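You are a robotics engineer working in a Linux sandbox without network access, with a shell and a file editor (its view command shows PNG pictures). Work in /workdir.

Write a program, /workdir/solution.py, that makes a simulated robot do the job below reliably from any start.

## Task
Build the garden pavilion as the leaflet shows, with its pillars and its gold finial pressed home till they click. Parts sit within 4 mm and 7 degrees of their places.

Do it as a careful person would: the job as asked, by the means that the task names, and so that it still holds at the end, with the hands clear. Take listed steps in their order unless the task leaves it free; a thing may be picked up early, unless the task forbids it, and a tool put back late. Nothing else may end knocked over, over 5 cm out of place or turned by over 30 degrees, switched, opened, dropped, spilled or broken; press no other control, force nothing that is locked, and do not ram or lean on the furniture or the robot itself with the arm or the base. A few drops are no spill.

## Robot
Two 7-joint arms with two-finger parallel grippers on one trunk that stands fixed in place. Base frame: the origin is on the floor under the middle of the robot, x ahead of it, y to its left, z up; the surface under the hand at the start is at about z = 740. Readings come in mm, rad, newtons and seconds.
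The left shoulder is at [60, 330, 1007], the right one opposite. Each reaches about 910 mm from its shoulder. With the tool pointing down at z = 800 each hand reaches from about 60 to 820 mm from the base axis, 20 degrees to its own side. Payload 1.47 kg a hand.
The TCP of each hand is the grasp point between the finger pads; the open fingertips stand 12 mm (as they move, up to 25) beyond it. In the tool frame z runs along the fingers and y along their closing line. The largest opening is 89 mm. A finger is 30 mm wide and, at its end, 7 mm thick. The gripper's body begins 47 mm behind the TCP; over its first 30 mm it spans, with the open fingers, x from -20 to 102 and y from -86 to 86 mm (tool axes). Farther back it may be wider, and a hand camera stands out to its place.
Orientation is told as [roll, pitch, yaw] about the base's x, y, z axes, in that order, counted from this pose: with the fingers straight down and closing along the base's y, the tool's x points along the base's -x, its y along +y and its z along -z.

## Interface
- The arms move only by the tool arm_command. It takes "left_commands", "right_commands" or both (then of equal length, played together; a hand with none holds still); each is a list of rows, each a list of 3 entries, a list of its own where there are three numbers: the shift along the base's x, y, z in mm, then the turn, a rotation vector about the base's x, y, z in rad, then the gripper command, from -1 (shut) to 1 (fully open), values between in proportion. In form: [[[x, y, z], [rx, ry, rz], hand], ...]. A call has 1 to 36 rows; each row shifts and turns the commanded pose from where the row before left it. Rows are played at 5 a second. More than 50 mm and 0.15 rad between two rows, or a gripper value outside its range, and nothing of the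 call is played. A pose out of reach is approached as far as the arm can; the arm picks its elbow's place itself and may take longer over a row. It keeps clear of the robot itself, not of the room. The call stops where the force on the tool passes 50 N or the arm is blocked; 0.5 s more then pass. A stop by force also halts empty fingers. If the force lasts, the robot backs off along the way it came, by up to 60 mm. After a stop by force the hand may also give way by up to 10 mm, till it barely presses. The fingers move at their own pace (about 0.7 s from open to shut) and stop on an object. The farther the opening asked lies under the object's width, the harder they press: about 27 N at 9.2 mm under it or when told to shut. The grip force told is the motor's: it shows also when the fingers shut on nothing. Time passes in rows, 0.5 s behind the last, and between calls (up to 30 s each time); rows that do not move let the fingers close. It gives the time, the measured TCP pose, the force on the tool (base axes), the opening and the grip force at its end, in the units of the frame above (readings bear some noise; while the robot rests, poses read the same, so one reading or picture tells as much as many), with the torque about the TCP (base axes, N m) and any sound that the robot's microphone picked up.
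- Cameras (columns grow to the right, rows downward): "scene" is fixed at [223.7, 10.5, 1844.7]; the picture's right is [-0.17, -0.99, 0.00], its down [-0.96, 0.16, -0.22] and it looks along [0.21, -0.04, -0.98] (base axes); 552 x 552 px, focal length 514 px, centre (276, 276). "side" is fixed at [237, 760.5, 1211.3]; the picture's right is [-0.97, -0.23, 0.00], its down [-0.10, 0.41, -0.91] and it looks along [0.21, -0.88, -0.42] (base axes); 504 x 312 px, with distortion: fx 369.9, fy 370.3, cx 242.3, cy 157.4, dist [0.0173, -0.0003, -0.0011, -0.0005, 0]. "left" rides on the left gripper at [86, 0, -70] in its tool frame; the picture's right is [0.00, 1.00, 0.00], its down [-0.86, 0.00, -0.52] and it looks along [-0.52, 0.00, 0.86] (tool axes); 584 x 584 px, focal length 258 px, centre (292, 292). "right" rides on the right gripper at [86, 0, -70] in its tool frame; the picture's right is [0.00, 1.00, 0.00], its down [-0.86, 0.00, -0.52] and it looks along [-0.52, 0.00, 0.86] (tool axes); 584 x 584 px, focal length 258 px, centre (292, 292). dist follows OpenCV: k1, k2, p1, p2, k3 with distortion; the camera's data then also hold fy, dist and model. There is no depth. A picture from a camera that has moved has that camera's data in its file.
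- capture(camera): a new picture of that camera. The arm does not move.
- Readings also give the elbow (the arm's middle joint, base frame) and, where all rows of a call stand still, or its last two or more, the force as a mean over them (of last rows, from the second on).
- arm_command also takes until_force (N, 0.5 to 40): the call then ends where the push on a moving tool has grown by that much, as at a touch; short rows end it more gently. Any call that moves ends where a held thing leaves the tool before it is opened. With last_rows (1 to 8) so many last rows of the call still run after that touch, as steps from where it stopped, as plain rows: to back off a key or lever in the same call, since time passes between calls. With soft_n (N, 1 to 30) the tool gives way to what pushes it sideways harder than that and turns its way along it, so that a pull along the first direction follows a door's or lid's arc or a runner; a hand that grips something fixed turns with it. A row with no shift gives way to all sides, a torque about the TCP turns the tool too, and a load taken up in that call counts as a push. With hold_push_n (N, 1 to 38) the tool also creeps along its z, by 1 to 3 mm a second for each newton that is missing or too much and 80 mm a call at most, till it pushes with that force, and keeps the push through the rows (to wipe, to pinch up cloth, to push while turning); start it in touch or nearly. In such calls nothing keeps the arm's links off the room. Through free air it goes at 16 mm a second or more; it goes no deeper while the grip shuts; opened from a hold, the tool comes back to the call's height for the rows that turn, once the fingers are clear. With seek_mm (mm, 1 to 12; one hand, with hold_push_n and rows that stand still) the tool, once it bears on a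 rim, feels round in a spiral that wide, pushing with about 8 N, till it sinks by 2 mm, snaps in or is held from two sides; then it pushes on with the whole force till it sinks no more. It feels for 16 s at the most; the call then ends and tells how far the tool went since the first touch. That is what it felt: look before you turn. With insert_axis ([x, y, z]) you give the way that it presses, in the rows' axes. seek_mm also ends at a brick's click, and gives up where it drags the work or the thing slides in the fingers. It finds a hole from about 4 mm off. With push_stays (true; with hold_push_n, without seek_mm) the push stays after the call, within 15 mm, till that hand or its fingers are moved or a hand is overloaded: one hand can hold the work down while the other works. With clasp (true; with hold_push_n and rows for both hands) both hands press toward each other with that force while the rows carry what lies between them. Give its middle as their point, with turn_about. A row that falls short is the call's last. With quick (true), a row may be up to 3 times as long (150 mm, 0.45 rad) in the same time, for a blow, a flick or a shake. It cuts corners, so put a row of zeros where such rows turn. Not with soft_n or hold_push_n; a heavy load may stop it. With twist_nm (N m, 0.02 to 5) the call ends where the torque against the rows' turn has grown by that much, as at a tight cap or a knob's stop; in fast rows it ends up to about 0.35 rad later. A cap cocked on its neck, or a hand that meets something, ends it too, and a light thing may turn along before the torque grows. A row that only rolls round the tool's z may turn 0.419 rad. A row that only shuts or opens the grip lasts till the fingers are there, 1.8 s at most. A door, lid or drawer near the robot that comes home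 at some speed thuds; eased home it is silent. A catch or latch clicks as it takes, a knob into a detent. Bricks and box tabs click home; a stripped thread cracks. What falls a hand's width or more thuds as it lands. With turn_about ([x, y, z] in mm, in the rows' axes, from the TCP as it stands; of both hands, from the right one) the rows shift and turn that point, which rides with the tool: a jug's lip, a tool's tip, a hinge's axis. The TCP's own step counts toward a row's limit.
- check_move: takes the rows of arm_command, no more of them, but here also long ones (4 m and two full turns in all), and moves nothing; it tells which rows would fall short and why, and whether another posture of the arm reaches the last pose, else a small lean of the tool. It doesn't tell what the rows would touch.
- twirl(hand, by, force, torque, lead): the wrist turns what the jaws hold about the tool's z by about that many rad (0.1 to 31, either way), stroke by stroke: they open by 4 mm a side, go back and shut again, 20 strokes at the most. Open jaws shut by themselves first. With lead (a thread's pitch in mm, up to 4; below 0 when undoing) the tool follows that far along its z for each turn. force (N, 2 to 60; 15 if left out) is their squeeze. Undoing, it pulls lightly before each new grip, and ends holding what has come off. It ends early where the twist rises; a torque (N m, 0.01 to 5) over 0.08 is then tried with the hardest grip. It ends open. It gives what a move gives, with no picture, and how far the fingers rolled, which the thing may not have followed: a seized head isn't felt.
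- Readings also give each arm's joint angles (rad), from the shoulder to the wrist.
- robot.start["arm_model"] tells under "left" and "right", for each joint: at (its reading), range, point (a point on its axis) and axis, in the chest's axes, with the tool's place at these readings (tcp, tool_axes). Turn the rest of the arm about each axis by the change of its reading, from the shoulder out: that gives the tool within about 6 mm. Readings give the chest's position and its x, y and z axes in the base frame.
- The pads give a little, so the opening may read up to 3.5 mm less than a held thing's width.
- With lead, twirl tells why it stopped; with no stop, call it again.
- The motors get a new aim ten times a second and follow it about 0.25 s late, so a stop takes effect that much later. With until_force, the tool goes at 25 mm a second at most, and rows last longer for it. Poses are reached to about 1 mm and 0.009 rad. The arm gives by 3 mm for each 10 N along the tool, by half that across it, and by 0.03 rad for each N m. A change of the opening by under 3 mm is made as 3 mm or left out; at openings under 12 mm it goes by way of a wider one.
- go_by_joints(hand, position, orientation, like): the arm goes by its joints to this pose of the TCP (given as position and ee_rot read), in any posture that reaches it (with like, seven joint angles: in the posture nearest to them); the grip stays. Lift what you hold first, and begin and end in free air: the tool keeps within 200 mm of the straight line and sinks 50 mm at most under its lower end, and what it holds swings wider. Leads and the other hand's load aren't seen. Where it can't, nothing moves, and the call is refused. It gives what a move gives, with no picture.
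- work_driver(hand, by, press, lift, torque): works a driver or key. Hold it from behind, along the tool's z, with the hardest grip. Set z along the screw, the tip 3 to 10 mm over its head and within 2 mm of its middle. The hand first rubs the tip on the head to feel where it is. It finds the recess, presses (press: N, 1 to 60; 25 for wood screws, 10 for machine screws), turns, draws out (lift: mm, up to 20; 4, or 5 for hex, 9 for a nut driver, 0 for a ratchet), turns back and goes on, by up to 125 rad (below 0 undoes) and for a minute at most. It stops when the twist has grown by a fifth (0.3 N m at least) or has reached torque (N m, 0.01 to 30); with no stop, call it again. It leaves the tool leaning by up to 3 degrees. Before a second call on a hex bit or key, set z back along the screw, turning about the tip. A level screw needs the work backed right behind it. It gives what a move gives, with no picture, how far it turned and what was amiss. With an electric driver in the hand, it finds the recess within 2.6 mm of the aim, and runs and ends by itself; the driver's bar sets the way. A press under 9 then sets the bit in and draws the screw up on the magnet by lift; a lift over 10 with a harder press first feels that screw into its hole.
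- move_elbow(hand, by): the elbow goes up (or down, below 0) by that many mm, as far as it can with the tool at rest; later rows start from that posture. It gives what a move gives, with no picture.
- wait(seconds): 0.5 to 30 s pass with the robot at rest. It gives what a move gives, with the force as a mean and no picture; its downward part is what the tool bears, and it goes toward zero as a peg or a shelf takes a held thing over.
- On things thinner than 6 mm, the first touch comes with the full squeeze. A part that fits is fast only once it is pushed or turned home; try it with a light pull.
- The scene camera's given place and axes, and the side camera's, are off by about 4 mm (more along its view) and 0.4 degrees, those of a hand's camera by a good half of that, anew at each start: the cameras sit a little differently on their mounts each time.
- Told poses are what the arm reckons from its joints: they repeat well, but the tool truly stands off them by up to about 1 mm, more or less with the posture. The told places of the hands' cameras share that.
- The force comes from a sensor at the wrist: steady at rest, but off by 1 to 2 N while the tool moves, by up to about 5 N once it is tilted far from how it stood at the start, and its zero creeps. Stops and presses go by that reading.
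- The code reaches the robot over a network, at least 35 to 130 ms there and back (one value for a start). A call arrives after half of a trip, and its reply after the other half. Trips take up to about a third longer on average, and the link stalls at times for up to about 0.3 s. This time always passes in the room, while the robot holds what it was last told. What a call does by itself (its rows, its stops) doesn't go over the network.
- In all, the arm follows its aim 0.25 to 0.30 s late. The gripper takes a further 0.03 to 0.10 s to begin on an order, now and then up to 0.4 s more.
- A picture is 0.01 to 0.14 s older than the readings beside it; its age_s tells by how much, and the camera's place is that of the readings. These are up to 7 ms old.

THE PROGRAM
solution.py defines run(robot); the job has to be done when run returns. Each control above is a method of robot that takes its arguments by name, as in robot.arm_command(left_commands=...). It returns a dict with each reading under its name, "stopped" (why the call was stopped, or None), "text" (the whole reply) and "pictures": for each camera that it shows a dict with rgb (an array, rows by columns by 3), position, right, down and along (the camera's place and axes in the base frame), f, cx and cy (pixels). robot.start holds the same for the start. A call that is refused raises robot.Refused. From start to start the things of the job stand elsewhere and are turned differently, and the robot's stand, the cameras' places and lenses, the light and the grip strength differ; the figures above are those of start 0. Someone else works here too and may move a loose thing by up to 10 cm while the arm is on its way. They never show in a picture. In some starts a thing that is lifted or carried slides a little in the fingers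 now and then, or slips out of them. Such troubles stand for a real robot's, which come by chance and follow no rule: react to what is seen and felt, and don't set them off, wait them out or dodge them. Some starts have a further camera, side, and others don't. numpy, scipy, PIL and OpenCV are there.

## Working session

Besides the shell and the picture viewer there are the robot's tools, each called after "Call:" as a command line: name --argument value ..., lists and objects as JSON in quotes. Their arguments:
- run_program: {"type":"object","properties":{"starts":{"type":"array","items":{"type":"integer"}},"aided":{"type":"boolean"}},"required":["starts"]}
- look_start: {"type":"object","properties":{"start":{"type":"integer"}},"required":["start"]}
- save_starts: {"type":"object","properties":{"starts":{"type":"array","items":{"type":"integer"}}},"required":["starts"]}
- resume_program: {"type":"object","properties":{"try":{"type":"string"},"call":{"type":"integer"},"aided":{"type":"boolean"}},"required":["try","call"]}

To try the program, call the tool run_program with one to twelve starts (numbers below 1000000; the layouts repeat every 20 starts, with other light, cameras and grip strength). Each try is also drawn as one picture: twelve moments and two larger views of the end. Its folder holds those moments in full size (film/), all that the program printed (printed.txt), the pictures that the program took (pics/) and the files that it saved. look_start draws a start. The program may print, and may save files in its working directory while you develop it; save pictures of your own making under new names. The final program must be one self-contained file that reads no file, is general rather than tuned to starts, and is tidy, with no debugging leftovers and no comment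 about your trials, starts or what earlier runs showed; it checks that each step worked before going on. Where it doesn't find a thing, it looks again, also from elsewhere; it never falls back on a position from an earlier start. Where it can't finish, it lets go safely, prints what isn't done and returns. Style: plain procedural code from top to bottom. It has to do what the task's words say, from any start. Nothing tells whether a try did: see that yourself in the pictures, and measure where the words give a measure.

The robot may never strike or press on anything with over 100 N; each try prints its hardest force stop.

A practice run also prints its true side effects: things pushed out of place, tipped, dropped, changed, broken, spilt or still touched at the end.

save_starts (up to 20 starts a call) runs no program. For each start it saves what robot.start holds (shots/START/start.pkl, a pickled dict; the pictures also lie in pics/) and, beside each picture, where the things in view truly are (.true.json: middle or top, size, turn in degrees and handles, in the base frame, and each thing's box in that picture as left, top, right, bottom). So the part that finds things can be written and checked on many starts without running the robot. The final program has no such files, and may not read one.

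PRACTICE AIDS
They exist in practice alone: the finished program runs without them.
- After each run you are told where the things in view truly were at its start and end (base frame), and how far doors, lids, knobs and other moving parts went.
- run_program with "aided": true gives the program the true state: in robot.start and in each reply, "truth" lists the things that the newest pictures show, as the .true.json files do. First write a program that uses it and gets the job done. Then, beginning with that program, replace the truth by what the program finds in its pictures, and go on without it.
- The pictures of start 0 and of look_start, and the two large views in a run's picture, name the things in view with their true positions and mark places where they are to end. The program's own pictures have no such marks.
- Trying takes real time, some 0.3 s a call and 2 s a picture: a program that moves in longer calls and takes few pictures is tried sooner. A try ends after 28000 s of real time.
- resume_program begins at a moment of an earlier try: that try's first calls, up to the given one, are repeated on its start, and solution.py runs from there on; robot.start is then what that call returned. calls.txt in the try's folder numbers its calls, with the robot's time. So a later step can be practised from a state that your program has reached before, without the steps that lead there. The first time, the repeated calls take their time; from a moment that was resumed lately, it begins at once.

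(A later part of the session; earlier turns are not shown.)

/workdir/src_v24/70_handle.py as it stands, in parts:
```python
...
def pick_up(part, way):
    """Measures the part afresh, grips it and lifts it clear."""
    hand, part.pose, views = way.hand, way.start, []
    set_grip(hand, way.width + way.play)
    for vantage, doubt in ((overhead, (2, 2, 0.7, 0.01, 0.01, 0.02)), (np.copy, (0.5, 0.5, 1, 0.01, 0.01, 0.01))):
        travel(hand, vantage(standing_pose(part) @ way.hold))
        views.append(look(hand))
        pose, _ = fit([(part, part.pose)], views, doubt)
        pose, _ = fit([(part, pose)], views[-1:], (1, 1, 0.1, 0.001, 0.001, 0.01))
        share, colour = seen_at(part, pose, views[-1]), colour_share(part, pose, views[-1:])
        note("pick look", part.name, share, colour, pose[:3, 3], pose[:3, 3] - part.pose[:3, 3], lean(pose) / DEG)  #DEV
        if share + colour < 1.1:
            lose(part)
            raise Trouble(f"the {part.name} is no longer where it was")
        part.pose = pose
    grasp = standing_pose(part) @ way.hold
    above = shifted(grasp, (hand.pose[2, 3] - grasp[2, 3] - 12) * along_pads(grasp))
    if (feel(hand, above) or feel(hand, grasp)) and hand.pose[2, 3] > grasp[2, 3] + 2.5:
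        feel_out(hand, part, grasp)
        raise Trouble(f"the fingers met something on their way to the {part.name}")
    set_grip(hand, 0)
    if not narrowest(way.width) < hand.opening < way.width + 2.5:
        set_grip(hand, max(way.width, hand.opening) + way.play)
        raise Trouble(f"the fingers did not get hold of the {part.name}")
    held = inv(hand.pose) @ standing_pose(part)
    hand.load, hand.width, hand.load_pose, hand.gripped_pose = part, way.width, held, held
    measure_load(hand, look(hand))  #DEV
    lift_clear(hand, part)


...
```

Call:
run_program --starts '[4,56,57,58,59,60,61,62,63,64,65,66]'

```text
start 4: the program ran to its end; ended at 1180 s after 742 calls; force stops 0; side effects: none; picture: runs/025_start4/film.png
truly, at the start (base frame, mm): stone terrace middle [512.0, -26.0, 755.0], turned -99.0 degrees; tiny round table middle [397.0, 150.0, 760.0], turned -90.0 degrees; gold capital middle [393.0, 429.0, 746.0], turned 100.0 degrees; gold capital middle [397.0, 308.0, 752.0], turned -90.0 degrees; gold capital middle [397.0, 256.0, 752.0], turned -90.0 degrees; gold capital middle [397.0, 204.0, 752.0], turned -90.0 degrees; lattice railing middle [515.0, 369.0, 763.0], turned 0.0 degrees; lattice railing middle [515.0, 331.0, 763.0], turned 0.0 degrees; lattice railing middle [515.0, 293.0, 763.0], turned 0.0 degrees; blue beam middle [515.0, 255.0, 751.0], turned 0.0 degrees; blue beam middle [515.0, 179.0, 751.0], turned 0.0 degrees; green beam middle [515.0, 217.0, 751.0], turned 0.0 degrees; green beam middle [515.0, 141.0, 751.0], turned 0.0 degrees; large roof middle [615.0, -375.0, 778.0], turned 10.0 degrees; window storey middle [464.0, -356.0, 761.0], turned 25.0 degrees; small roof middle [431.0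, -228.0, 776.0], turned -90.0 degrees
truly, at the end (base frame, mm): stone terrace middle [512.0, -26.0, 755.0], turned -99.0 degrees; tiny round table middle [524.0, -28.0, 778.0], turned -100.0 degrees; gold capital middle [467.0, -70.0, 855.0], turned 44.0 degrees; gold capital middle [582.0, 14.0, 855.0], turned -89.0 degrees; gold capital middle [483.0, 30.0, 855.0], turned -96.0 degrees; gold capital middle [566.0, -85.0, 855.0], turned -135.0 degrees; lattice railing middle [533.0, 22.0, 781.0], turned -9.0 degrees; lattice railing middle [574.0, -36.0, 781.0], turned -99.0 degrees; lattice railing middle [517.0, -77.0, 781.0], turned -9.0 degrees; blue beam middle [532.0, 21.0, 866.0], turned -9.0 degrees; blue beam middle [517.0, -77.0, 866.0], turned -9.0 degrees; green beam middle [574.0, -36.0, 877.0], turned -99.0 degrees; green beam middle [474.0, -20.0, 877.0], turned -99.0 degrees; large roof middle [523.0, -28.0, 896.0], turned -9.0 degrees; window storey middle [524.0, -28.0, 928.0], turned -9.0 degrees; small roof middle [524.0, -27.0, 964.0], turned -99.0 degrees
The pavilion is built.

start 56: the program ran to its end; ended at 1289 s after 810 calls; force stops 0; side effects: none; picture: runs/025_start56/film.png
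truly, at the start (base frame, mm): stone terrace middle [469.0, -117.0, 755.0], turned -78.0 degrees; tiny round table middle [335.0, 49.0, 760.0], turned -89.0 degrees; gold capital middle [369.0, 376.0, 746.0], turned -16.0 degrees; gold capital middle [333.0, 207.0, 752.0], turned -89.0 degrees; gold capital middle [333.0, 155.0, 752.0], turned -89.0 degrees; gold capital middle [334.0, 103.0, 752.0], turned -89.0 degrees; lattice railing middle [450.0, 269.0, 763.0], turned 1.0 degrees; lattice railing middle [450.0, 231.0, 763.0], turned 1.0 degrees; lattice railing middle [451.0, 193.0, 763.0], turned 1.0 degrees; blue beam middle [451.0, 155.0, 751.0], turned 1.0 degrees; blue beam middle [452.0, 79.0, 751.0], turned 1.0 degrees; green beam middle [452.0, 117.0, 751.0], turned 1.0 degrees; green beam middle [453.0, 41.0, 751.0], turned 1.0 degrees; large roof middle [561.0, -451.0, 778.0], turned -5.0 degrees; window storey middle [372.0, -479.0, 761.0], turned -90.0 degrees; small roof middle [383.0, -337.0, 776.0], turned -90.0 degrees
truly, at the end (base frame, mm): stone terrace middle [469.0, -117.0, 755.0], turned -78.0 degrees; tiny round table middle [481.0, -115.0, 778.0], turned -94.0 degrees; gold capital middle [442.0, -174.0, 855.0], turned -69.0 degrees; gold capital middle [519.0, -55.0, 855.0], turned -137.0 degrees; gold capital middle [421.0, -76.0, 855.0], turned -48.0 degrees; gold capital middle [540.0, -153.0, 855.0], turned -134.0 degrees; lattice railing middle [529.0, -105.0, 781.0], turned -78.0 degrees; lattice railing middle [470.0, -66.0, 781.0], turned 12.0 degrees; lattice railing middle [490.0, -164.0, 781.0], turned 12.0 degrees; blue beam middle [470.0, -65.0, 866.0], turned 12.0 degrees; blue beam middle [491.0, -163.0, 866.0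], turned 12.0 degrees; green beam middle [432.0, -125.0, 877.0], turned 102.0 degrees; green beam middle [530.0, -104.0, 877.0], turned 102.0 degrees; large roof middle [481.0, -114.0, 896.0], turned 12.0 degrees; window storey middle [481.0, -114.0, 928.0], turned -78.0 degrees; small roof middle [480.0, -115.0, 964.0], turned -77.0 degrees
Setback: the capital is no longer where it was
The pavilion is built.

start 57: the program ran to its end; ended at 1603 s after 1130 calls; force stops 0; side effects: none; picture: runs/025_start57/film.png
truly, at the start (base frame, mm): stone terrace middle [437.0, -26.0, 755.0], turned 166.0 degrees; tiny round table middle [347.0, 150.0, 760.0], turned -90.0 degrees; gold capital middle [495.0, 485.0, 746.0], turned -80.0 degrees; gold capital middle [347.0, 308.0, 752.0], turned -90.0 degrees; gold capital middle [347.0, 256.0, 752.0], turned -90.0 degrees; gold capital middle [347.0, 204.0, 752.0], turned -90.0 degrees; lattice railing middle [465.0, 369.0, 763.0], turned 0.0 degrees; lattice railing middle [465.0, 331.0, 763.0], turned 0.0 degrees; lattice railing middle [465.0, 293.0, 763.0], turned 0.0 degrees; blue beam middle [465.0, 255.0, 751.0], turned 0.0 degrees; blue beam middle [465.0, 179.0, 751.0], turned 0.0 degrees; green beam middle [465.0, 217.0, 751.0], turned 0.0 degrees; green beam middle [465.0, 141.0, 751.0], turned 0.0 degrees; large roof middle [523.0, -348.0, 778.0], turned -90.0 degrees; window storey middle [368.0, -395.0, 761.0], turned 22.0 degrees; small roof middle [381.0, -228.0, 776.0], turned -90.0 degrees
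truly, at the end (base frame, mm): stone terrace middle [437.0, -26.0, 755.0], turned 166.0 degrees; tiny round table middle [434.0, -38.0, 778.0], turned -102.0 degrees; gold capital middle [495.0, -2.0, 855.0], turned -158.0 degrees; gold capital middle [470.0, -99.0, 855.0], turned -133.0 degrees; gold capital middle [373.0, -75.0, 855.0], turned -113.0 degrees; gold capital middle [398.0, 22.0, 855.0], turned -111.0 degrees; lattice railing middle [422.0, -87.0, 781.0], turned -14.0 degrees; lattice railing middle [483.0, -50.0, 781.0], turned -104.0 degrees; lattice railing middle [385.0, -25.0, 781.0], turned -104.0 degrees; blue beam middle [483.0, -50.0, 866.0], turned -104.0 degrees; blue beam middle [386.0, -26.0, 866.0], turned -104.0 degrees; green beam middle [422.0, -87.0, 877.0], turned -14.0 degrees; green beam middle [447.0, 10.0, 877.0], turned -14.0 degrees; large roof middle [435.0, -38.0, 896.0], turned -14.0 degrees; window storey middle [435.0, -38.0, 928.0], turned 76.0 degrees; small roof middle [434.0, -39.0, 964.0], turned -15.0 degrees
Setback: the railing does not go into its place
Setback: the railing does not go into its place
The pavilion is built.

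start 58: the program ran to its end; ended at 1229 s after 791 calls; force stops 0; side effects: none; picture: runs/025_start58/film.png
truly, at the start (base frame, mm): stone terrace middle [508.0, -170.0, 755.0], turned -102.0 degrees; tiny round table middle [380.0, -1.0, 760.0], turned -90.0 degrees; gold capital middle [381.0, 228.0, 752.0], turned 119.0 degrees; gold capital middle [380.0, 157.0, 752.0], turned -90.0 degrees; gold capital middle [380.0, 105.0, 752.0], turned -90.0 degrees; gold capital middle [380.0, 53.0, 752.0], turned -90.0 degrees; lattice railing middle [499.0, 217.0, 763.0], turned 0.0 degrees; lattice railing middle [498.0, 179.0, 763.0], turned 0.0 degrees; lattice railing middle [498.0, 141.0, 763.0], turned 0.0 degrees; blue beam middle [498.0, 103.0, 751.0], turned 0.0 degrees; blue beam middle [498.0, 27.0, 751.0], turned 0.0 degrees; green beam middle [498.0, 65.0, 751.0], turned 0.0 degrees; green beam middle [498.0, -11.0, 751.0], turned 0.0 degrees; large roof middle [628.0, -506.0, 778.0], turned 86.0 degrees; window storey middle [459.0, -529.0, 761.0], turned -28.0 degrees; small roof middle [449.0, -370.0, 776.0], turned -91.0 degrees
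truly, at the end (base frame, mm): stone terrace middle [508.0, -170.0, 755.0], turned -102.0 degrees; tiny round table middle [520.0, -173.0, 778.0], turned -115.0 degrees; gold capital middle [480.0, -113.0, 855.0], turned 86.0 degrees; gold capital middle [559.0, -231.0, 855.0], turned -125.0 degrees; gold capital middle [460.0, -212.0, 855.0], turned -139.0 degrees; gold capital middle [579.0, -134.0, 855.0], turned -117.0 degrees; lattice railing middle [511.0, -222.0, 781.0], turned -12.0 degrees; lattice railing middle [530.0, -124.0, 781.0], turned -12.0 degrees; lattice railing middle [569.0, -182.0, 781.0], turned 79.0 degrees; blue beam middle [510.0, -222.0, 866.0], turned -12.0 degrees; blue beam middle [530.0, -123.0, 866.0], turned -12.0 degrees; green beam middle [471.0, -162.0, 877.0], turned 78.0 degrees; green beam middle [569.0, -183.0, 877.0], turned 78.0 degrees; large roof middle [520.0, -172.0, 896.0], turned 78.0 degrees; window storey middle [521.0, -173.0, 928.0], turned -12.0 degrees; small roof middle [520.0, -173.0, 964.0], turned -102.0 degrees
The pavilion is built.

start 59: the program ran to its end; ended at 1065 s after 695 calls; force stops 0; side effects: none; picture: runs/025_start59/film.png
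truly, at the start (base frame, mm): stone terrace middle [371.0, -115.0, 755.0], turned -104.0 degrees; tiny round table middle [297.0, 50.0, 760.0], turned -90.0 degrees; gold capital middle [310.0, 331.0, 746.0], turned -39.0 degrees; gold capital middle [297.0, 208.0, 752.0], turned -90.0 degrees; gold capital middle [297.0, 156.0, 752.0], turned -90.0 degrees; gold capital middle [297.0, 104.0, 752.0], turned -90.0 degrees; lattice railing middle [415.0, 269.0, 763.0], turned 0.0 degrees; lattice railing middle [415.0, 231.0, 763.0], turned 0.0 degrees; lattice railing middle [415.0, 193.0, 763.0], turned 0.0 degrees; blue beam middle [415.0, 155.0, 751.0], turned 0.0 degrees; blue beam middle [415.0, 79.0, 751.0], turned 0.0 degrees; green beam middle [415.0, 117.0, 751.0], turned 0.0 degrees; green beam middle [415.0, 41.0, 751.0], turned 0.0 degrees; large roof middle [479.0, -447.0, 778.0], turned -82.0 degrees; window storey middle [331.0, -491.0, 761.0], turned -82.0 degrees; small roof middle [321.0, -349.0, 776.0], turned -82.0 degrees
truly, at the end (base frame, mm): stone terrace middle [371.0, -115.0, 755.0], turned -104.0 degrees; tiny round table middle [382.0, -118.0, 778.0], turned -102.0 degrees; gold capital middle [322.0, -155.0, 855.0], turned -113.0 degrees; gold capital middle [419.0, -179.0, 855.0], turned -111.0 degrees; gold capital middle [443.0, -81.0, 855.0], turned -109.0 degrees; gold capital middle [345.0, -58.0, 855.0], turned -86.0 degrees; lattice railing middle [431.0, -130.0, 781.0], turned -104.0 degrees; lattice railing middle [370.0, -166.0, 781.0], turned -13.0 degrees; lattice railing middle [395.0, -69.0, 781.0], turned -13.0 degrees; blue beam middle [371.0, -167.0, 866.0], turned -13.0 degrees; blue beam middle [395.0,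 -69.0, 866.0], turned -13.0 degrees; green beam middle [431.0, -130.0, 877.0], turned -104.0 degrees; green beam middle [334.0, -106.0, 877.0], turned -103.0 degrees; large roof middle [384.0, -118.0, 896.0], turned -14.0 degrees; window storey middle [383.0, -118.0, 928.0], turned -104.0 degrees; small roof middle [384.0, -118.0, 964.0], turned -15.0 degrees
The pavilion is built.

start 60: the program ran to its end; ended at 1227 s after 785 calls; force stops 0; side effects: none; picture: runs/025_start60/film.png
truly, at the start (base frame, mm): stone terrace middle [526.0, -183.0, 755.0], turned -90.0 degrees; tiny round table middle [386.0, 6.0, 760.0], turned -91.0 degrees; gold capital middle [461.0, 303.0, 746.0], turned -139.0 degrees; gold capital middle [388.0, 164.0, 752.0], turned -91.0 degrees; gold capital middle [388.0, 112.0, 752.0], turned -91.0 degrees; gold capital middle [387.0, 60.0, 752.0], turned -91.0 degrees; lattice railing middle [507.0, 223.0, 763.0], turned -1.0 degrees; lattice railing middle [507.0, 185.0, 763.0], turned -1.0 degrees; lattice railing middle [506.0, 147.0, 763.0], turned -1.0 degrees; blue beam middle [505.0, 109.0, 751.0], turned -1.0 degrees; blue beam middle [504.0, 33.0, 751.0], turned -1.0 degrees; green beam middle [505.0, 71.0, 751.0], turned -1.0 degrees; green beam middle [503.0, -5.0, 751.0], turned -1.0 degrees; large roof middle [563.0, -491.0, 778.0], turned -91.0 degrees; window storey middle [434.0, -485.0, 761.0], turned -157.0 degrees; small roof middle [423.0, -369.0, 776.0], turned -91.0 degrees
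truly, at the end (base frame, mm): stone terrace middle [526.0, -183.0, 755.0], turned -90.0 degrees; tiny round table middle [538.0, -183.0, 778.0], turned -126.0 degrees; gold capital middle [588.0, -233.0, 855.0], turned 157.0 degrees; gold capital middle [489.0, -132.0, 855.0], turned -116.0 degrees; gold capital middle [589.0, -133.0, 855.0], turned -157.0 degrees; gold capital middle [488.0, -232.0, 855.0], turned -115.0 degrees; lattice railing middle [538.0, -233.0, 781.0], turned 0.0 degrees; lattice railing middle [539.0, -133.0, 781.0], turned 0.0 degrees; lattice railing middle [588.0, -183.0, 781.0], turned 90.0 degrees; blue beam middle [538.0, -233.0, 866.0], turned 0.0 degrees; blue beam middle [538.0, -133.0, 866.0], turned 0.0 degrees; green beam middle [488.0, -183.0, 877.0], turned 90.0 degrees; green beam middle [588.0, -183.0, 877.0], turned 90.0 degrees; large roof middle [538.0, -183.0, 896.0], turned -90.0 degrees; window storey middle [538.0, -183.0, 928.0], turned -90.0 degrees; small roof middle [538.0, -183.0, 964.0], turned -90.0 degrees
The pavilion is built.

start 61: the program ran to its end; ended at 1096 s after 721 calls; force stops 0; side effects: none; picture: runs/025_start61/film.png
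truly, at the start (base frame, mm): stone terrace middle [551.0, -57.0, 755.0], turned 79.0 degrees; tiny round table middle [402.0, 99.0, 760.0], turned -90.0 degrees; gold capital middle [484.0, 390.0, 746.0], turned -136.0 degrees; gold capital middle [402.0, 257.0, 752.0], turned -90.0 degrees; gold capital middle [402.0, 205.0, 752.0], turned -90.0 degrees; gold capital middle [402.0, 153.0, 752.0], turned -90.0 degrees; lattice railing middle [520.0, 318.0, 763.0], turned 0.0 degrees; lattice railing middle [520.0, 280.0, 763.0], turned 0.0 degrees; lattice railing middle [520.0, 242.0, 763.0], turned 0.0 degrees; blue beam middle [520.0, 204.0, 751.0], turned 0.0 degrees; blue beam middle [520.0, 128.0, 751.0], turned 0.0 degrees; green beam middle [520.0, 166.0, 751.0], turned 0.0 degrees; green beam middle [519.0, 90.0, 751.0], turned 0.0 degrees; large roof middle [578.0, -398.0, 778.0], turned -92.0 degrees; window storey middle [424.0, -415.0, 761.0], turned -92.0 degrees; small roof middle [440.0, -273.0, 776.0], turned -92.0 degrees
truly, at the end (base frame, mm): stone terrace middle [551.0, -57.0, 755.0], turned 79.0 degrees; tiny round table middle [539.0, -55.0, 778.0], turned -91.0 degrees; gold capital middle [480.0, -94.0, 855.0], turned 153.0 degrees; gold capital middle [598.0, -16.0, 855.0], turned -86.0 degrees; gold capital middle [578.0, -113.0, 855.0], turned -141.0 degrees; gold capital middle [500.0, 4.0, 855.0], turned -102.0 degrees; lattice railing middle [530.0, -104.0, 781.0], turned -11.0 degrees; lattice railing middle [490.0, -45.0, 781.0], turned -101.0 degrees; lattice railing middle [549.0, -6.0, 781.0], turned -11.0 degrees; blue beam middle [529.0, -104.0, 866.0], turned -11.0 degrees; blue beam middle [549.0, -6.0, 866.0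], turned -11.0 degrees; green beam middle [490.0, -46.0, 877.0], turned -101.0 degrees; green beam middle [589.0, -65.0, 877.0], turned 79.0 degrees; large roof middle [540.0, -55.0, 896.0], turned -102.0 degrees; window storey middle [540.0, -55.0, 928.0], turned -102.0 degrees; small roof middle [540.0, -55.0, 964.0], turned -102.0 degrees
The pavilion is built.

start 62: the program ran to its end; ended at 1358 s after 865 calls; force stops 0; side effects: none; picture: runs/025_start62/film.png
truly, at the start (base frame, mm): stone terrace middle [613.0, -79.0, 755.0], turned 84.0 degrees; tiny round table middle [497.0, 100.0, 760.0], turned -90.0 degrees; gold capital middle [602.0, 396.0, 746.0], turned -58.0 degrees; gold capital middle [497.0, 258.0, 752.0], turned -90.0 degrees; gold capital middle [497.0, 206.0, 752.0], turned -90.0 degrees; gold capital middle [497.0, 154.0, 752.0], turned -90.0 degrees; lattice railing middle [615.0, 319.0, 763.0], turned 0.0 degrees; lattice railing middle [615.0, 281.0, 763.0], turned 0.0 degrees; lattice railing middle [615.0, 243.0, 763.0], turned 0.0 degrees; blue beam middle [615.0, 205.0, 751.0], turned 0.0 degrees; blue beam middle [615.0, 129.0, 751.0], turned 0.0 degrees; green beam middle [615.0, 167.0, 751.0], turned 0.0 degrees; green beam middle [615.0, 91.0, 751.0], turned 0.0 degrees; large roof middle [666.0, -397.0, 778.0], turned -90.0 degrees; window storey middle [500.0, -456.0, 761.0], turned -15.0 degrees; small roof middle [525.0, -276.0, 776.0], turned -90.0 degrees
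truly, at the end (base frame, mm): stone terrace middle [613.0, -79.0, 755.0], turned 84.0 degrees; tiny round table middle [602.0, -78.0, 778.0], turned -99.0 degrees; gold capital middle [546.0, -123.0, 855.0], turned -103.0 degrees; gold capital middle [556.0, -23.0, 855.0], turned -124.0 degrees; gold capital middle [646.0, -133.0, 855.0], turned -140.0 degrees; gold capital middle [656.0, -33.0, 855.0], turned -109.0 degrees; lattice railing middle [597.0, -127.0, 781.0], turned -6.0 degrees; lattice railing middle [606.0, -28.0, 781.0], turned -6.0 degrees; lattice railing middle [552.0, -73.0, 781.0], turned -96.0 degrees; blue beam middle [606.0, -27.0, 866.0], turned -6.0 degrees; blue beam middle [597.0, -127.0, 866.0], turned -6.0 degrees; green beam middle [551.0, -73.0, 877.0], turned -96.0 degrees; green beam middle [651.0, -82.0, 877.0], turned 84.0 degrees; large roof middle [602.0, -76.0, 896.0], turned -96.0 degrees; window storey middle [602.0, -76.0, 928.0], turned -6.0 degrees; small roof middle [602.0, -75.0, 964.0], turned -96.0 degrees
Setback: the fingers did not get hold of the capital
Setback: the capital is no longer where it was
The pavilion is built.

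start 63: the program ran to its end; ended at 1104 s after 738 calls; force stops 0; side effects: none; picture: runs/025_start63/film.png
truly, at the start (base frame, mm): stone terrace middle [446.0, -22.0, 755.0], turned -173.0 degrees; tiny round table middle [301.0, 149.0, 760.0], turned -90.0 degrees; gold capital middle [301.0, 432.0, 746.0], turned -169.0 degrees; gold capital middle [301.0, 307.0, 752.0], turned -90.0 degrees; gold capital middle [301.0, 255.0, 752.0], turned -90.0 degrees; gold capital middle [301.0, 203.0, 752.0], turned -90.0 degrees; lattice railing middle [419.0, 367.0, 763.0], turned 0.0 degrees; lattice railing middle [419.0, 329.0, 763.0], turned 0.0 degrees; lattice railing middle [419.0, 291.0, 763.0], turned 0.0 degrees; blue beam middle [419.0, 253.0, 751.0], turned 0.0 degrees; blue beam middle [419.0, 177.0, 751.0], turned 0.0 degrees; green beam middle [419.0, 215.0, 751.0], turned 0.0 degrees; green beam middle [419.0, 139.0, 751.0], turned 0.0 degrees; large roof middle [506.0, -329.0, 778.0], turned -95.0 degrees; window storey middle [340.0, -398.0, 761.0], turned -54.0 degrees; small roof middle [331.0, -228.0, 776.0], turned -90.0 degrees
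truly, at the end (base frame, mm): stone terrace middle [446.0, -22.0, 755.0], turned -173.0 degrees; tiny round table middle [447.0, -34.0, 778.0], turned -88.0 degrees; gold capital middle [504.0, -78.0, 855.0], turned 105.0 degrees; gold capital middle [392.0, 9.0, 855.0], turned -132.0 degrees; gold capital middle [492.0, 21.0, 855.0], turned -91.0 degrees; gold capital middle [404.0, -90.0, 855.0], turned -111.0 degrees; lattice railing middle [398.0, -40.0, 781.0], turned -83.0 degrees; lattice railing middle [454.0, -83.0, 781.0], turned 7.0 degrees; lattice railing middle [498.0, -29.0, 781.0], turned -83.0 degrees; blue beam middle [498.0, -28.0, 866.0], turned -83.0 degrees; blue beam middle [398.0, -40.0, 866.0], turned -83.0 degrees; green beam middle [454.0, -84.0, 877.0], turned 7.0 degrees; green beam middle [442.0, 16.0, 877.0], turned 7.0 degrees; large roof middle [448.0, -34.0, 896.0], turned -83.0 degrees; window storey middle [448.0, -34.0, 928.0], turned 7.0 degrees; small roof middle [448.0, -34.0, 964.0], turned -83.0 degrees
The pavilion is built.

start 64: the program ran to its end; ended at 1084 s after 724 calls; force stops 0; side effects: none; picture: runs/025_start64/film.png
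truly, at the start (base frame, mm): stone terrace middle [512.0, -26.0, 755.0], turned -99.0 degrees; tiny round table middle [397.0, 150.0, 760.0], turned -90.0 degrees; gold capital middle [393.0, 429.0, 746.0], turned 100.0 degrees; gold capital middle [397.0, 308.0, 752.0], turned -90.0 degrees; gold capital middle [397.0, 256.0, 752.0], turned -90.0 degrees; gold capital middle [397.0, 204.0, 752.0], turned -90.0 degrees; lattice railing middle [515.0, 369.0, 763.0], turned 0.0 degrees; lattice railing middle [515.0, 331.0, 763.0], turned 0.0 degrees; lattice railing middle [515.0, 293.0, 763.0], turned 0.0 degrees; blue beam middle [515.0, 255.0, 751.0], turned 0.0 degrees; blue beam middle [515.0, 179.0, 751.0], turned 0.0 degrees; green beam middle [515.0, 217.0, 751.0], turned 0.0 degrees; green beam middle [515.0, 141.0, 751.0], turned 0.0 degrees; large roof middle [615.0, -375.0, 778.0], turned 10.0 degrees; window storey middle [464.0, -356.0, 761.0], turned 25.0 degrees; small roof middle [431.0, -228.0, 776.0], turned -90.0 degrees
truly, at the end (base frame, mm): stone terrace middle [512.0, -26.0, 755.0], turned -99.0 degrees; tiny round table middle [524.0, -28.0, 778.0], turned -104.0 degrees; gold capital middle [468.0, -70.0, 855.0], turned 44.0 degrees; gold capital middle [483.0, 30.0, 855.0], turned -119.0 degrees; gold capital middle [582.0, 14.0, 855.0], turned -78.0 degrees; gold capital middle [566.0, -84.0, 855.0], turned -136.0 degrees; lattice railing middle [532.0, 22.0, 781.0], turned -9.0 degrees; lattice railing middle [574.0, -36.0, 781.0], turned -99.0 degrees; lattice railing middle [517.0, -77.0, 781.0], turned -9.0 degrees; blue beam middle [517.0, -77.0, 866.0], turned -9.0 degrees; blue beam middle [532.0, 21.0, 866.0], turned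 -9.0 degrees; green beam middle [574.0, -35.0, 877.0], turned -99.0 degrees; green beam middle [475.0, -20.0, 877.0], turned -99.0 degrees; large roof middle [525.0, -28.0, 896.0], turned -9.0 degrees; window storey middle [525.0, -27.0, 928.0], turned -9.0 degrees; small roof middle [525.0, -27.0, 964.0], turned -99.0 degrees
The pavilion is built.

start 65: the program ran to its end; ended at 1134 s after 722 calls; force stops 0; side effects: none; picture: runs/025_start65/film.png
truly, at the start (base frame, mm): stone terrace middle [557.0, -156.0, 755.0], turned 89.0 degrees; tiny round table middle [397.0, 0.0, 760.0], turned -90.0 degrees; gold capital middle [479.0, 320.0, 746.0], turned 86.0 degrees; gold capital middle [397.0, 158.0, 752.0], turned -90.0 degrees; gold capital middle [397.0, 106.0, 752.0], turned -90.0 degrees; gold capital middle [397.0, 54.0, 752.0], turned -90.0 degrees; lattice railing middle [515.0, 219.0, 763.0], turned 0.0 degrees; lattice railing middle [515.0, 181.0, 763.0], turned 0.0 degrees; lattice railing middle [515.0, 143.0, 763.0], turned 0.0 degrees; blue beam middle [515.0, 105.0, 751.0], turned 0.0 degrees; blue beam middle [515.0, 29.0, 751.0], turned 0.0 degrees; green beam middle [515.0, 67.0, 751.0], turned 0.0 degrees; green beam middle [515.0, -9.0, 751.0], turned 0.0 degrees; large roof middle [553.0, -493.0, 778.0], turned -89.0 degrees; window storey middle [392.0, -559.0, 761.0], turned 83.0 degrees; small roof middle [409.0, -375.0, 776.0], turned -89.0 degrees
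truly, at the end (base frame, mm): stone terrace middle [557.0, -156.0, 755.0], turned 89.0 degrees; tiny round table middle [545.0, -156.0, 778.0], turned -122.0 degrees; gold capital middle [595.0, -207.0, 855.0], turned 48.0 degrees; gold capital middle [497.0, -105.0, 855.0], turned -129.0 degrees; gold capital middle [495.0, -205.0, 855.0], turned -138.0 degrees; gold capital middle [597.0, -107.0, 855.0], turned -145.0 degrees; lattice railing middle [496.0, -155.0, 781.0], turned -91.0 degrees; lattice railing middle [544.0, -206.0, 781.0], turned -1.0 degrees; lattice railing middle [546.0, -106.0, 781.0], turned -1.0 degrees; blue beam middle [547.0, -105.0, 866.0], turned -1.0 degrees; blue beam middle [545.0, -206.0, 866.0], turned -1.0 degrees; green beam middle [496.0, -155.0, 877.0], turned 89.0 degrees; green beam middle [596.0, -157.0, 877.0], turned 89.0 degrees; large roof middle [546.0, -155.0, 896.0], turned -91.0 degrees; window storey middle [546.0, -156.0, 928.0], turned 89.0 degrees; small roof middle [547.0, -156.0, 964.0], turned -91.0 degrees
The pavilion is built.

start 66: the program ran to its end; ended at 1186 s after 787 calls; force stops 0; side effects: none; picture: runs/025_start66/film.png
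truly, at the start (base frame, mm): stone terrace middle [497.0, -25.0, 755.0], turned -81.0 degrees; tiny round table middle [397.0, 150.0, 760.0], turned -90.0 degrees; gold capital middle [364.0, 422.0, 746.0], turned 2.0 degrees; gold capital middle [397.0, 308.0, 752.0], turned -90.0 degrees; gold capital middle [397.0, 256.0, 752.0], turned -90.0 degrees; gold capital middle [397.0, 204.0, 752.0], turned -90.0 degrees; lattice railing middle [515.0, 369.0, 763.0], turned 0.0 degrees; lattice railing middle [515.0, 331.0, 763.0], turned 0.0 degrees; lattice railing middle [515.0, 293.0, 763.0], turned 0.0 degrees; blue beam middle [515.0, 255.0, 751.0], turned 0.0 degrees; blue beam middle [515.0, 179.0, 751.0], turned 0.0 degrees; green beam middle [515.0, 217.0, 751.0], turned 0.0 degrees; green beam middle [515.0, 141.0, 751.0], turned 0.0 degrees; large roof middle [554.0, -356.0, 778.0], turned -87.0 degrees; window storey middle [422.0, -352.0, 761.0], turned 23.0 degrees; small roof middle [406.0, -243.0, 776.0], turned -87.0 degrees
truly, at the end (base frame, mm): stone terrace middle [497.0, -25.0, 755.0], turned -81.0 degrees; tiny round table middle [510.0, -23.0, 778.0], turned -94.0 degrees; gold capital middle [468.0, -80.0, 855.0], turned -59.0 degrees; gold capital middle [567.0, -65.0, 855.0], turned -105.0 degrees; gold capital middle [551.0, 34.0, 855.0], turned -89.0 degrees; gold capital middle [452.0, 18.0, 855.0], turned -119.0 degrees; lattice railing middle [501.0, 26.0, 781.0], turned 9.0 degrees; lattice railing middle [517.0, -73.0, 781.0], turned 9.0 degrees; lattice railing middle [558.0, -15.0, 781.0], turned -81.0 degrees; blue beam middle [517.0, -72.0, 866.0], turned 9.0 degrees; blue beam middle [502.0, 27.0, 866.0], turned 9.0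 degrees; green beam middle [559.0, -15.0, 877.0], turned -81.0 degrees; green beam middle [460.0, -31.0, 877.0], turned -81.0 degrees; large roof middle [509.0, -22.0, 896.0], turned -81.0 degrees; window storey middle [510.0, -22.0, 928.0], turned 10.0 degrees; small roof middle [509.0, -22.0, 964.0], turned -80.0 degrees
The pavilion is built.
```

```bash
cd /workdir && cp solution.py good_final_025.py && cp -r src src_v25 && ls runs/025_start57 runs/025_start57/film; ls runs/025_start57/pics | wc -l; sed -n 1,3p runs/025_start57/calls.txt | cut -c1-250; cat dev/pics.py
```

```text
runs/025_start57:
calls.txt
film
film.png
pics
printed.txt
solution.py

runs/025_start57/film:
00_0s.png
01_57s.png
02_102s.png
03_163s.png
04_259s.png
05_403s.png
06_554s.png
07_768s.png
08_948s.png
09_1171s.png
10_1368s.png
11_1603s.png
754
1 2.7 s go_by_joints
2 5.2 s go_by_joints
3 6.7 s go_by_joints
# pics.py RUN.START t0 t1 [n...]: list the pictures between two times, or tile the numbered ones
import sys,glob,json,cv2,numpy as np
sys.path.insert(0,'/workdir/dev')
from vis import tile
r,s=sys.argv[1].split('.');d=f'/workdir/runs/{int(r):03d}_start{s}'
caps=[l.split() for l in open(d+'/calls.txt') if 'capture' in l]
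F=[f for f in sorted(glob.glob(d+'/pics/*.png'),key=lambda f:int(f.split('/')[-1].split('_')[0])) if '/000_' not in f]
if sys.argv[2]=='show':
    ims=[]
    for n in sys.argv[3:]:
        im=cv2.resize(cv2.imread(F[int(n)]),(440,440));cv2.putText(im,f'{n} call {caps[int(n)][0]}',(3,14),0,.5,(255,255,255));ims.append(im)
    cv2.imwrite('/workdir/pics/a.png',tile(ims,3))
else:
    print(' | '.join(f"{i}:c{c[0]} {f.split('_')[-1][0]} {np.round(json.load(open(f[:-3]+'json'))['position']).astype(int).tolist()}".replace(', ',',') for i,(c,f) in enumerate(zip(caps,F)) if float(sys.argv[2])<=float(c[1])<=float(sys.argv[3])))
```

View /workdir/runs/025_start57/film.png

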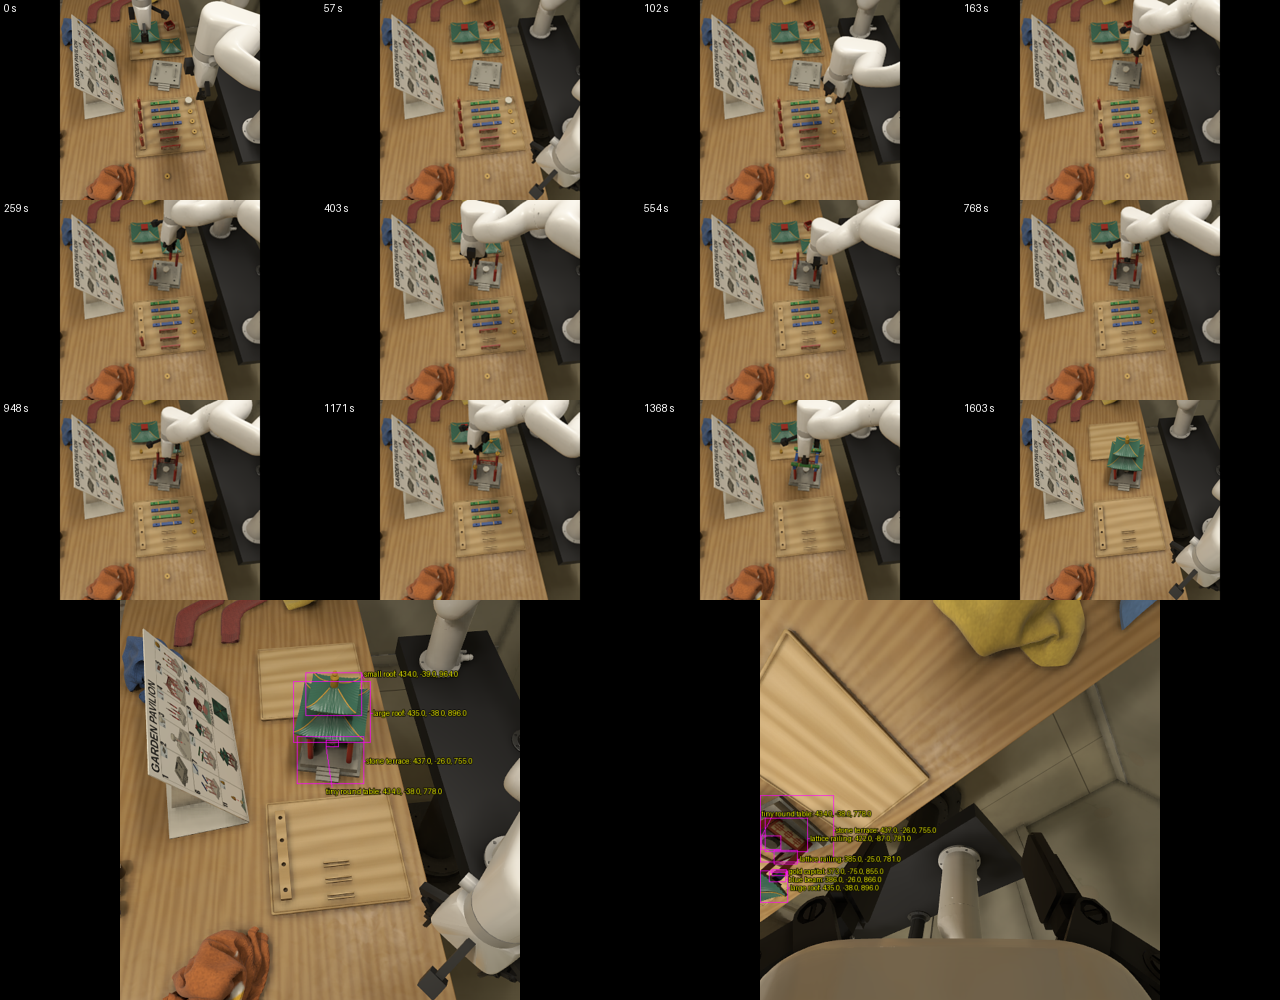

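```bash
cd /workdir && python3 dev/pics.py 25.57 480 680; awk '$2>540 && $2<575' runs/025_start57/calls.txt | cut -c1-200 | head -30
```

```text
93:c317 l [364,-109,887] | 94:c320 l [366,-110,894] | 95:c322 l [365,-110,890] | 96:c324 l [365,-110,886] | 97:c327 l [365,-110,893] | 98:c330 l [366,-110,881] | 99:c332 l [365,-109,890] | 100:c334 l [365,-110,887] | 101:c337 l [364,-109,894] | 102:c339 l [364,-110,890] | 103:c341 l [365,-110,880] | 104:c343 l [364,-110,890] | 105:c345 l [365,-110,886] | 106:c348 l [364,-109,894] | 107:c350 l [365,-110,889] | 108:c352 l [365,-111,880] | 109:c354 l [365,-110,890] | 110:c356 l [365,-110,886] | 111:c358 l [365,-110,880] | 112:c360 l [365,-109,890] | 113:c362 l [365,-110,880] | 114:c364 l [365,-109,891] | 115:c366 l [366,-110,880] | 116:c368 l [365,-110,891] | 117:c370 l [366,-110,881] | 118:c372 l [365,-110,890] | 119:c374 l [364,-110,886] | 120:c377 l [364,-109,894] | 121:c379 l [365,-110,882] | 122:c381 l [364,-110,890] | 123:c383 l [365,-109,886] | 124:c386 l [364,-110,893] | 125:c388 l [365,-111,880] | 126:c390 l [364,-110,890] | 127:c392 l [365,-110,880] | 128:c394 l [365,-110,891] | 129:c396 l [363,-110,887] | 130:c399 l [363,-110,894] | 131:c401 l [365,-109,890] | 132:c403 l [364,-110,885] | 133:c406 l [365,-110,894] | 134:c409 l [365,-109,882] | 135:c414 l [550,292,895] | 136:c424 l [445,101,1013] | 137:c426 l [574,-42,1012] | 138:c428 l [440,-178,1013] | 139:c430 l [295,-52,1012] | 140:c434 l [472,294,918] | 141:c436 l [549,293,901] | 142:c444 l [385,-34,1046] | 143:c446 l [364,-109,1019] | 144:c448 l [365,-110,971] | 145:c451 l [366,-110,892] | 146:c453 l [365,-110,889] | 147:c455 l [364,-109,886] | 148:c458 l [366,-110,892] | 149:c460 l [365,-111,880] | 150:c462 l [365,-110,889] | 151:c464 l [365,-110,886]
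367 540.5 s arm_command
368 540.6 s capture
369 544.0 s arm_command
370 544.0 s capture
371 546.0 s arm_command
372 546.1 s capture
373 547.9 s arm_command
374 547.9 s capture
375 549.8 s arm_command
376 551.0 s arm_command
377 551.1 s capture
378 554.4 s arm_command
379 554.5 s capture
380 556.5 s arm_command
381 556.6 s capture
382 558.3 s arm_command
383 558.4 s capture
384 560.1 s arm_command
385 561.3 s arm_command
386 561.4 s capture
387 565.3 s arm_command
388 565.5 s capture
389 567.4 s arm_command
390 567.5 s capture
391 570.8 s arm_command
392 570.9 s capture
393 572.8 s arm_command
394 572.9 s capture
395 574.7 s arm_command
396 574.8 s capture
```

```bash
cd /workdir && python3 dev/pics.py 25.57 400 480; python3 dev/pics.py 25.57 show 96 98 103
```

```text
70:c259 l [482,-59,1003] | 71:c263 l [472,293,918] | 72:c265 l [551,293,900] | 73:c273 l [384,-34,1046] | 74:c275 l [365,-109,1018] | 75:c277 l [365,-109,973] | 76:c279 l [364,-109,969] | 77:c282 l [364,-109,893] | 78:c284 l [365,-109,880] | 79:c286 l [365,-109,891] | 80:c288 l [364,-109,888] | 81:c291 l [364,-109,894] | 82:c293 l [365,-110,890] | 83:c295 l [365,-109,886] | 84:c297 l [365,-109,880] | 85:c299 l [365,-109,891] | 86:c301 l [366,-109,887] | 87:c304 l [364,-110,893] | 88:c306 l [364,-110,890] | 89:c308 l [365,-110,886] | 90:c311 l [366,-109,893] | 91:c313 l [366,-110,881] | 92:c315 l [366,-110,890]
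```

View /workdir/pics/a.png

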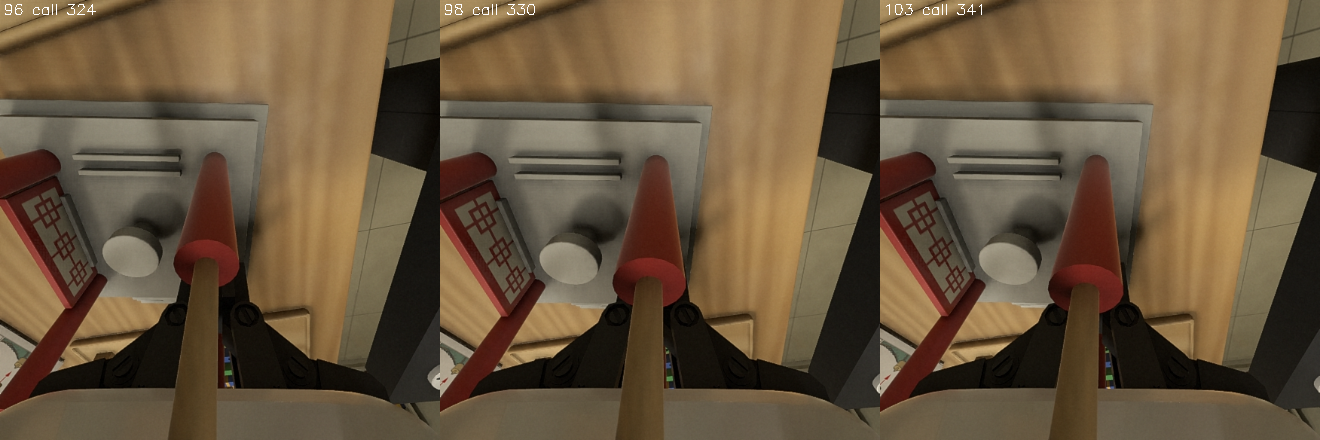

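```bash
cd /workdir && python3 dev/pics.py 25.57 800 960; python3 dev/pics.py 25.57 show 72 73 74 75 76 135; sed -i 's/^    measure_load(hand, look(hand))  #DEV$//' src/70_handle.py && python3 - <<'EOF'
s=open('/workdir/src/70_handle.py').read()
s=s.replace("held, held\n\n    lift_clear","held, held\n    lift_clear")
open('/workdir/src/70_handle.py','w').write(s)
EOF
diff -r src src_v25; cat dev/hooks.py; cat dev/resume.py
```

```text
189:c559 l [505,-106,892] | 190:c561 l [504,-107,880] | 191:c563 l [504,-107,890] | 192:c565 l [504,-108,887] | 193:c567 l [505,-108,881] | 194:c569 l [504,-108,889] | 195:c571 l [505,-106,886] | 196:c574 l [505,-106,893] | 197:c576 l [505,-107,889] | 198:c578 l [504,-107,886] | 199:c581 l [504,-106,893] | 200:c584 l [505,-107,880] | 201:c586 l [505,-107,889] | 202:c588 l [504,-106,887] | 203:c590 l [504,-107,881] | 204:c592 l [504,-106,890] | 205:c594 l [504,-107,880] | 206:c596 l [504,-106,891] | 207:c598 l [504,-108,887] | 208:c600 l [504,-108,881] | 209:c602 l [504,-108,890] | 210:c604 l [505,-106,886] | 211:c607 l [505,-106,893] | 212:c609 l [504,-105,890] | 213:c611 l [504,-106,886] | 214:c614 l [505,-105,893] | 215:c617 l [504,-107,881] | 216:c623 l [549,368,894] | 217:c632 l [295,-51,1013] | 218:c634 l [439,-177,1013] | 219:c636 l [574,-41,1012] | 220:c638 l [444,102,1013] | 221:c643 l [473,369,918] | 222:c645 l [552,368,900] | 223:c654 l [428,-89,1046] | 224:c656 l [502,-107,1020] | 225:c658 l [502,-107,973] | 226:c660 l [502,-107,970] | 227:c663 l [503,-108,893] | 228:c665 l [503,-107,889] | 229:c667 l [502,-106,887] | 230:c670 l [503,-107,893] | 231:c672 l [503,-106,880] | 232:c674 l [503,-107,890]
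diff -r src/70_handle.py src_v25/70_handle.py
68a69
>     measure_load(hand, look(hand))  #DEV
import pickle, time, os
np.set_printoptions(suppress=True, precision=2, linewidth=200)
DEV = Record(log=None, fits=[], track=[], views=[], calls=0, t0=time.time())
def note(*a):
    if DEV.log is None: DEV.log = open('log.txt', 'w')
    print(f'[{DEV.calls}]', *[round(float(x), 3) if isinstance(x, (float, np.floating)) else x for x in a], file=DEV.log, flush=True)
def dev_fit(group, views, doubt, axes, result, share, change):
    DEV.fits.append(dict(call=DEV.calls, group=[(id(p), p.name, T) for p, T in group], views=[v.index for v in views], cams=[(v.camera, v.tool) for v in views], doubt=doubt, axes=axes, result=result, share=share, change=change, parts=[(id(p), p.name, p.pose) for p in job.parts]))
def dev_view(v):
    DEV.calls += 1; v.index = len(DEV.views)
    DEV.views.append(dict(call=DEV.calls, png=cv2.imencode('.jpg', v.rgb, [cv2.IMWRITE_JPEG_QUALITY, 98, cv2.IMWRITE_JPEG_SAMPLING_FACTOR, cv2.IMWRITE_JPEG_SAMPLING_FACTOR_444])[1], camera=v.camera, tool=v.tool, f=v.f, centre=v.centre, opening=v.opening, hand=v.hand.name, grey=v.hand.grey, load=v.load and (id(v.load), v.load.name), load_pose=v.load_pose))
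def dev_save():
    pickle.dump(dict(views=DEV.views, fits=DEV.fits, track=DEV.track, bench=job.bench), open('dev.pkl', 'wb'))
def dev_call(hand, reply, want, n, options):
    DEV.calls += 1
    extra = {k: v for k, v in reply.items() if not k.startswith(('left', 'right', 'chest', 'clock', 'text', 'pict', 'stopped', 'truth', 'stops so'))}
    note('    .', hand.name[0], n, options or '', 't', reply['clock'], hand.pose[:3, 3].round(1), 'err', (hand.pose[:3, 3] - want[:3, 3]).round(1), (turn_between(want, hand.pose) * 1000).round(), 'F', hand.force, 'w', float(hand.opening), 'j', hand.joints.round(1), (reply['stopped'] or '')[:95], extra or '')
def dev_checkpoint():
    os.makedirs('state', exist_ok=True)
    pickle.dump({k: v for k, v in vars(job).items() if k != 'robot'}, open(f'state/{DEV.calls}.pkl', 'wb'))
def dev_fk(hand, q):
    m = job.robot.start.get('arm_model') and job.robot.start['arm_model'][hand.name]
    if not m: return np.zeros(3)
    T = np.eye(4)
    for p, a, d in zip(m['point'], m['axis'], q - np.array(m['at'])): T = T @ frame(p, np.array(a) * d) @ frame(-np.array(p))
    return apply(T, m['tcp'])
def dev_sag(hand, before):
    P = np.array([dev_fk(hand, before + u * (hand.joints - before)) for u in np.linspace(0, 1, 11)])
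    E = P - np.linspace(P[0], P[-1], 11)
    return 'sag %.0f side %.0f' % (E[:, 2].min(), norm(E[:, :2], axis=1).max())
cv2.setNumThreads(1)
def dev_threads():
    import ctypes
        L = ctypes.CDLL(l)
        for n in ('openblas_set_num_threads', 'scipy_openblas_set_num_threads64_', 'scipy_openblas_set_num_threads', 'openblas_set_num_threads64_'):
            if hasattr(L, n): getattr(L, n)(1)
try: dev_threads()
except Exception as e: print(e)
def dev_way(way):
    a = [np.arcsin((T @ way.hold)[2, :2]) / DEG for T in (way.start, way.goal)]
    return '' if np.abs(a).max() < 1 else np.ravel(a).round()
def dev_fault(hand, place, stage): pass
# resume.py RUN.START CALL : writes dev/x_resume.py
import sys,glob,base64,zlib,pickle
n=sys.argv[1].split('.');d=glob.glob(f'/workdir/runs/{int(n[0]):03d}_*start'+(n[1] if len(n)>1 else '*'))[0]
S=pickle.load(open(f'{d}/state/{sys.argv[2]}.pkl','rb'))
for p in S['parts']: p.kind=None
b=base64.b64encode(zlib.compress(pickle.dumps(S))).decode()
open('/workdir/dev/x_resume.py','w').write(f"""
import base64, zlib
def begin(robot):
    vars(job).update(pickle.loads(zlib.decompress(base64.b64decode('{b}'))))
    job.robot = robot; DEV.calls = {sys.argv[2]}
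    for p in job.parts: p.kind = KIT[p.name]
    old = job.places; job.places = leaflet()
    for a, b in zip(job.places, old): a.part, a.clicked, a.presses = b.part, b.clicked, b.presses
    keep(robot.start)
""")
print(d)
```

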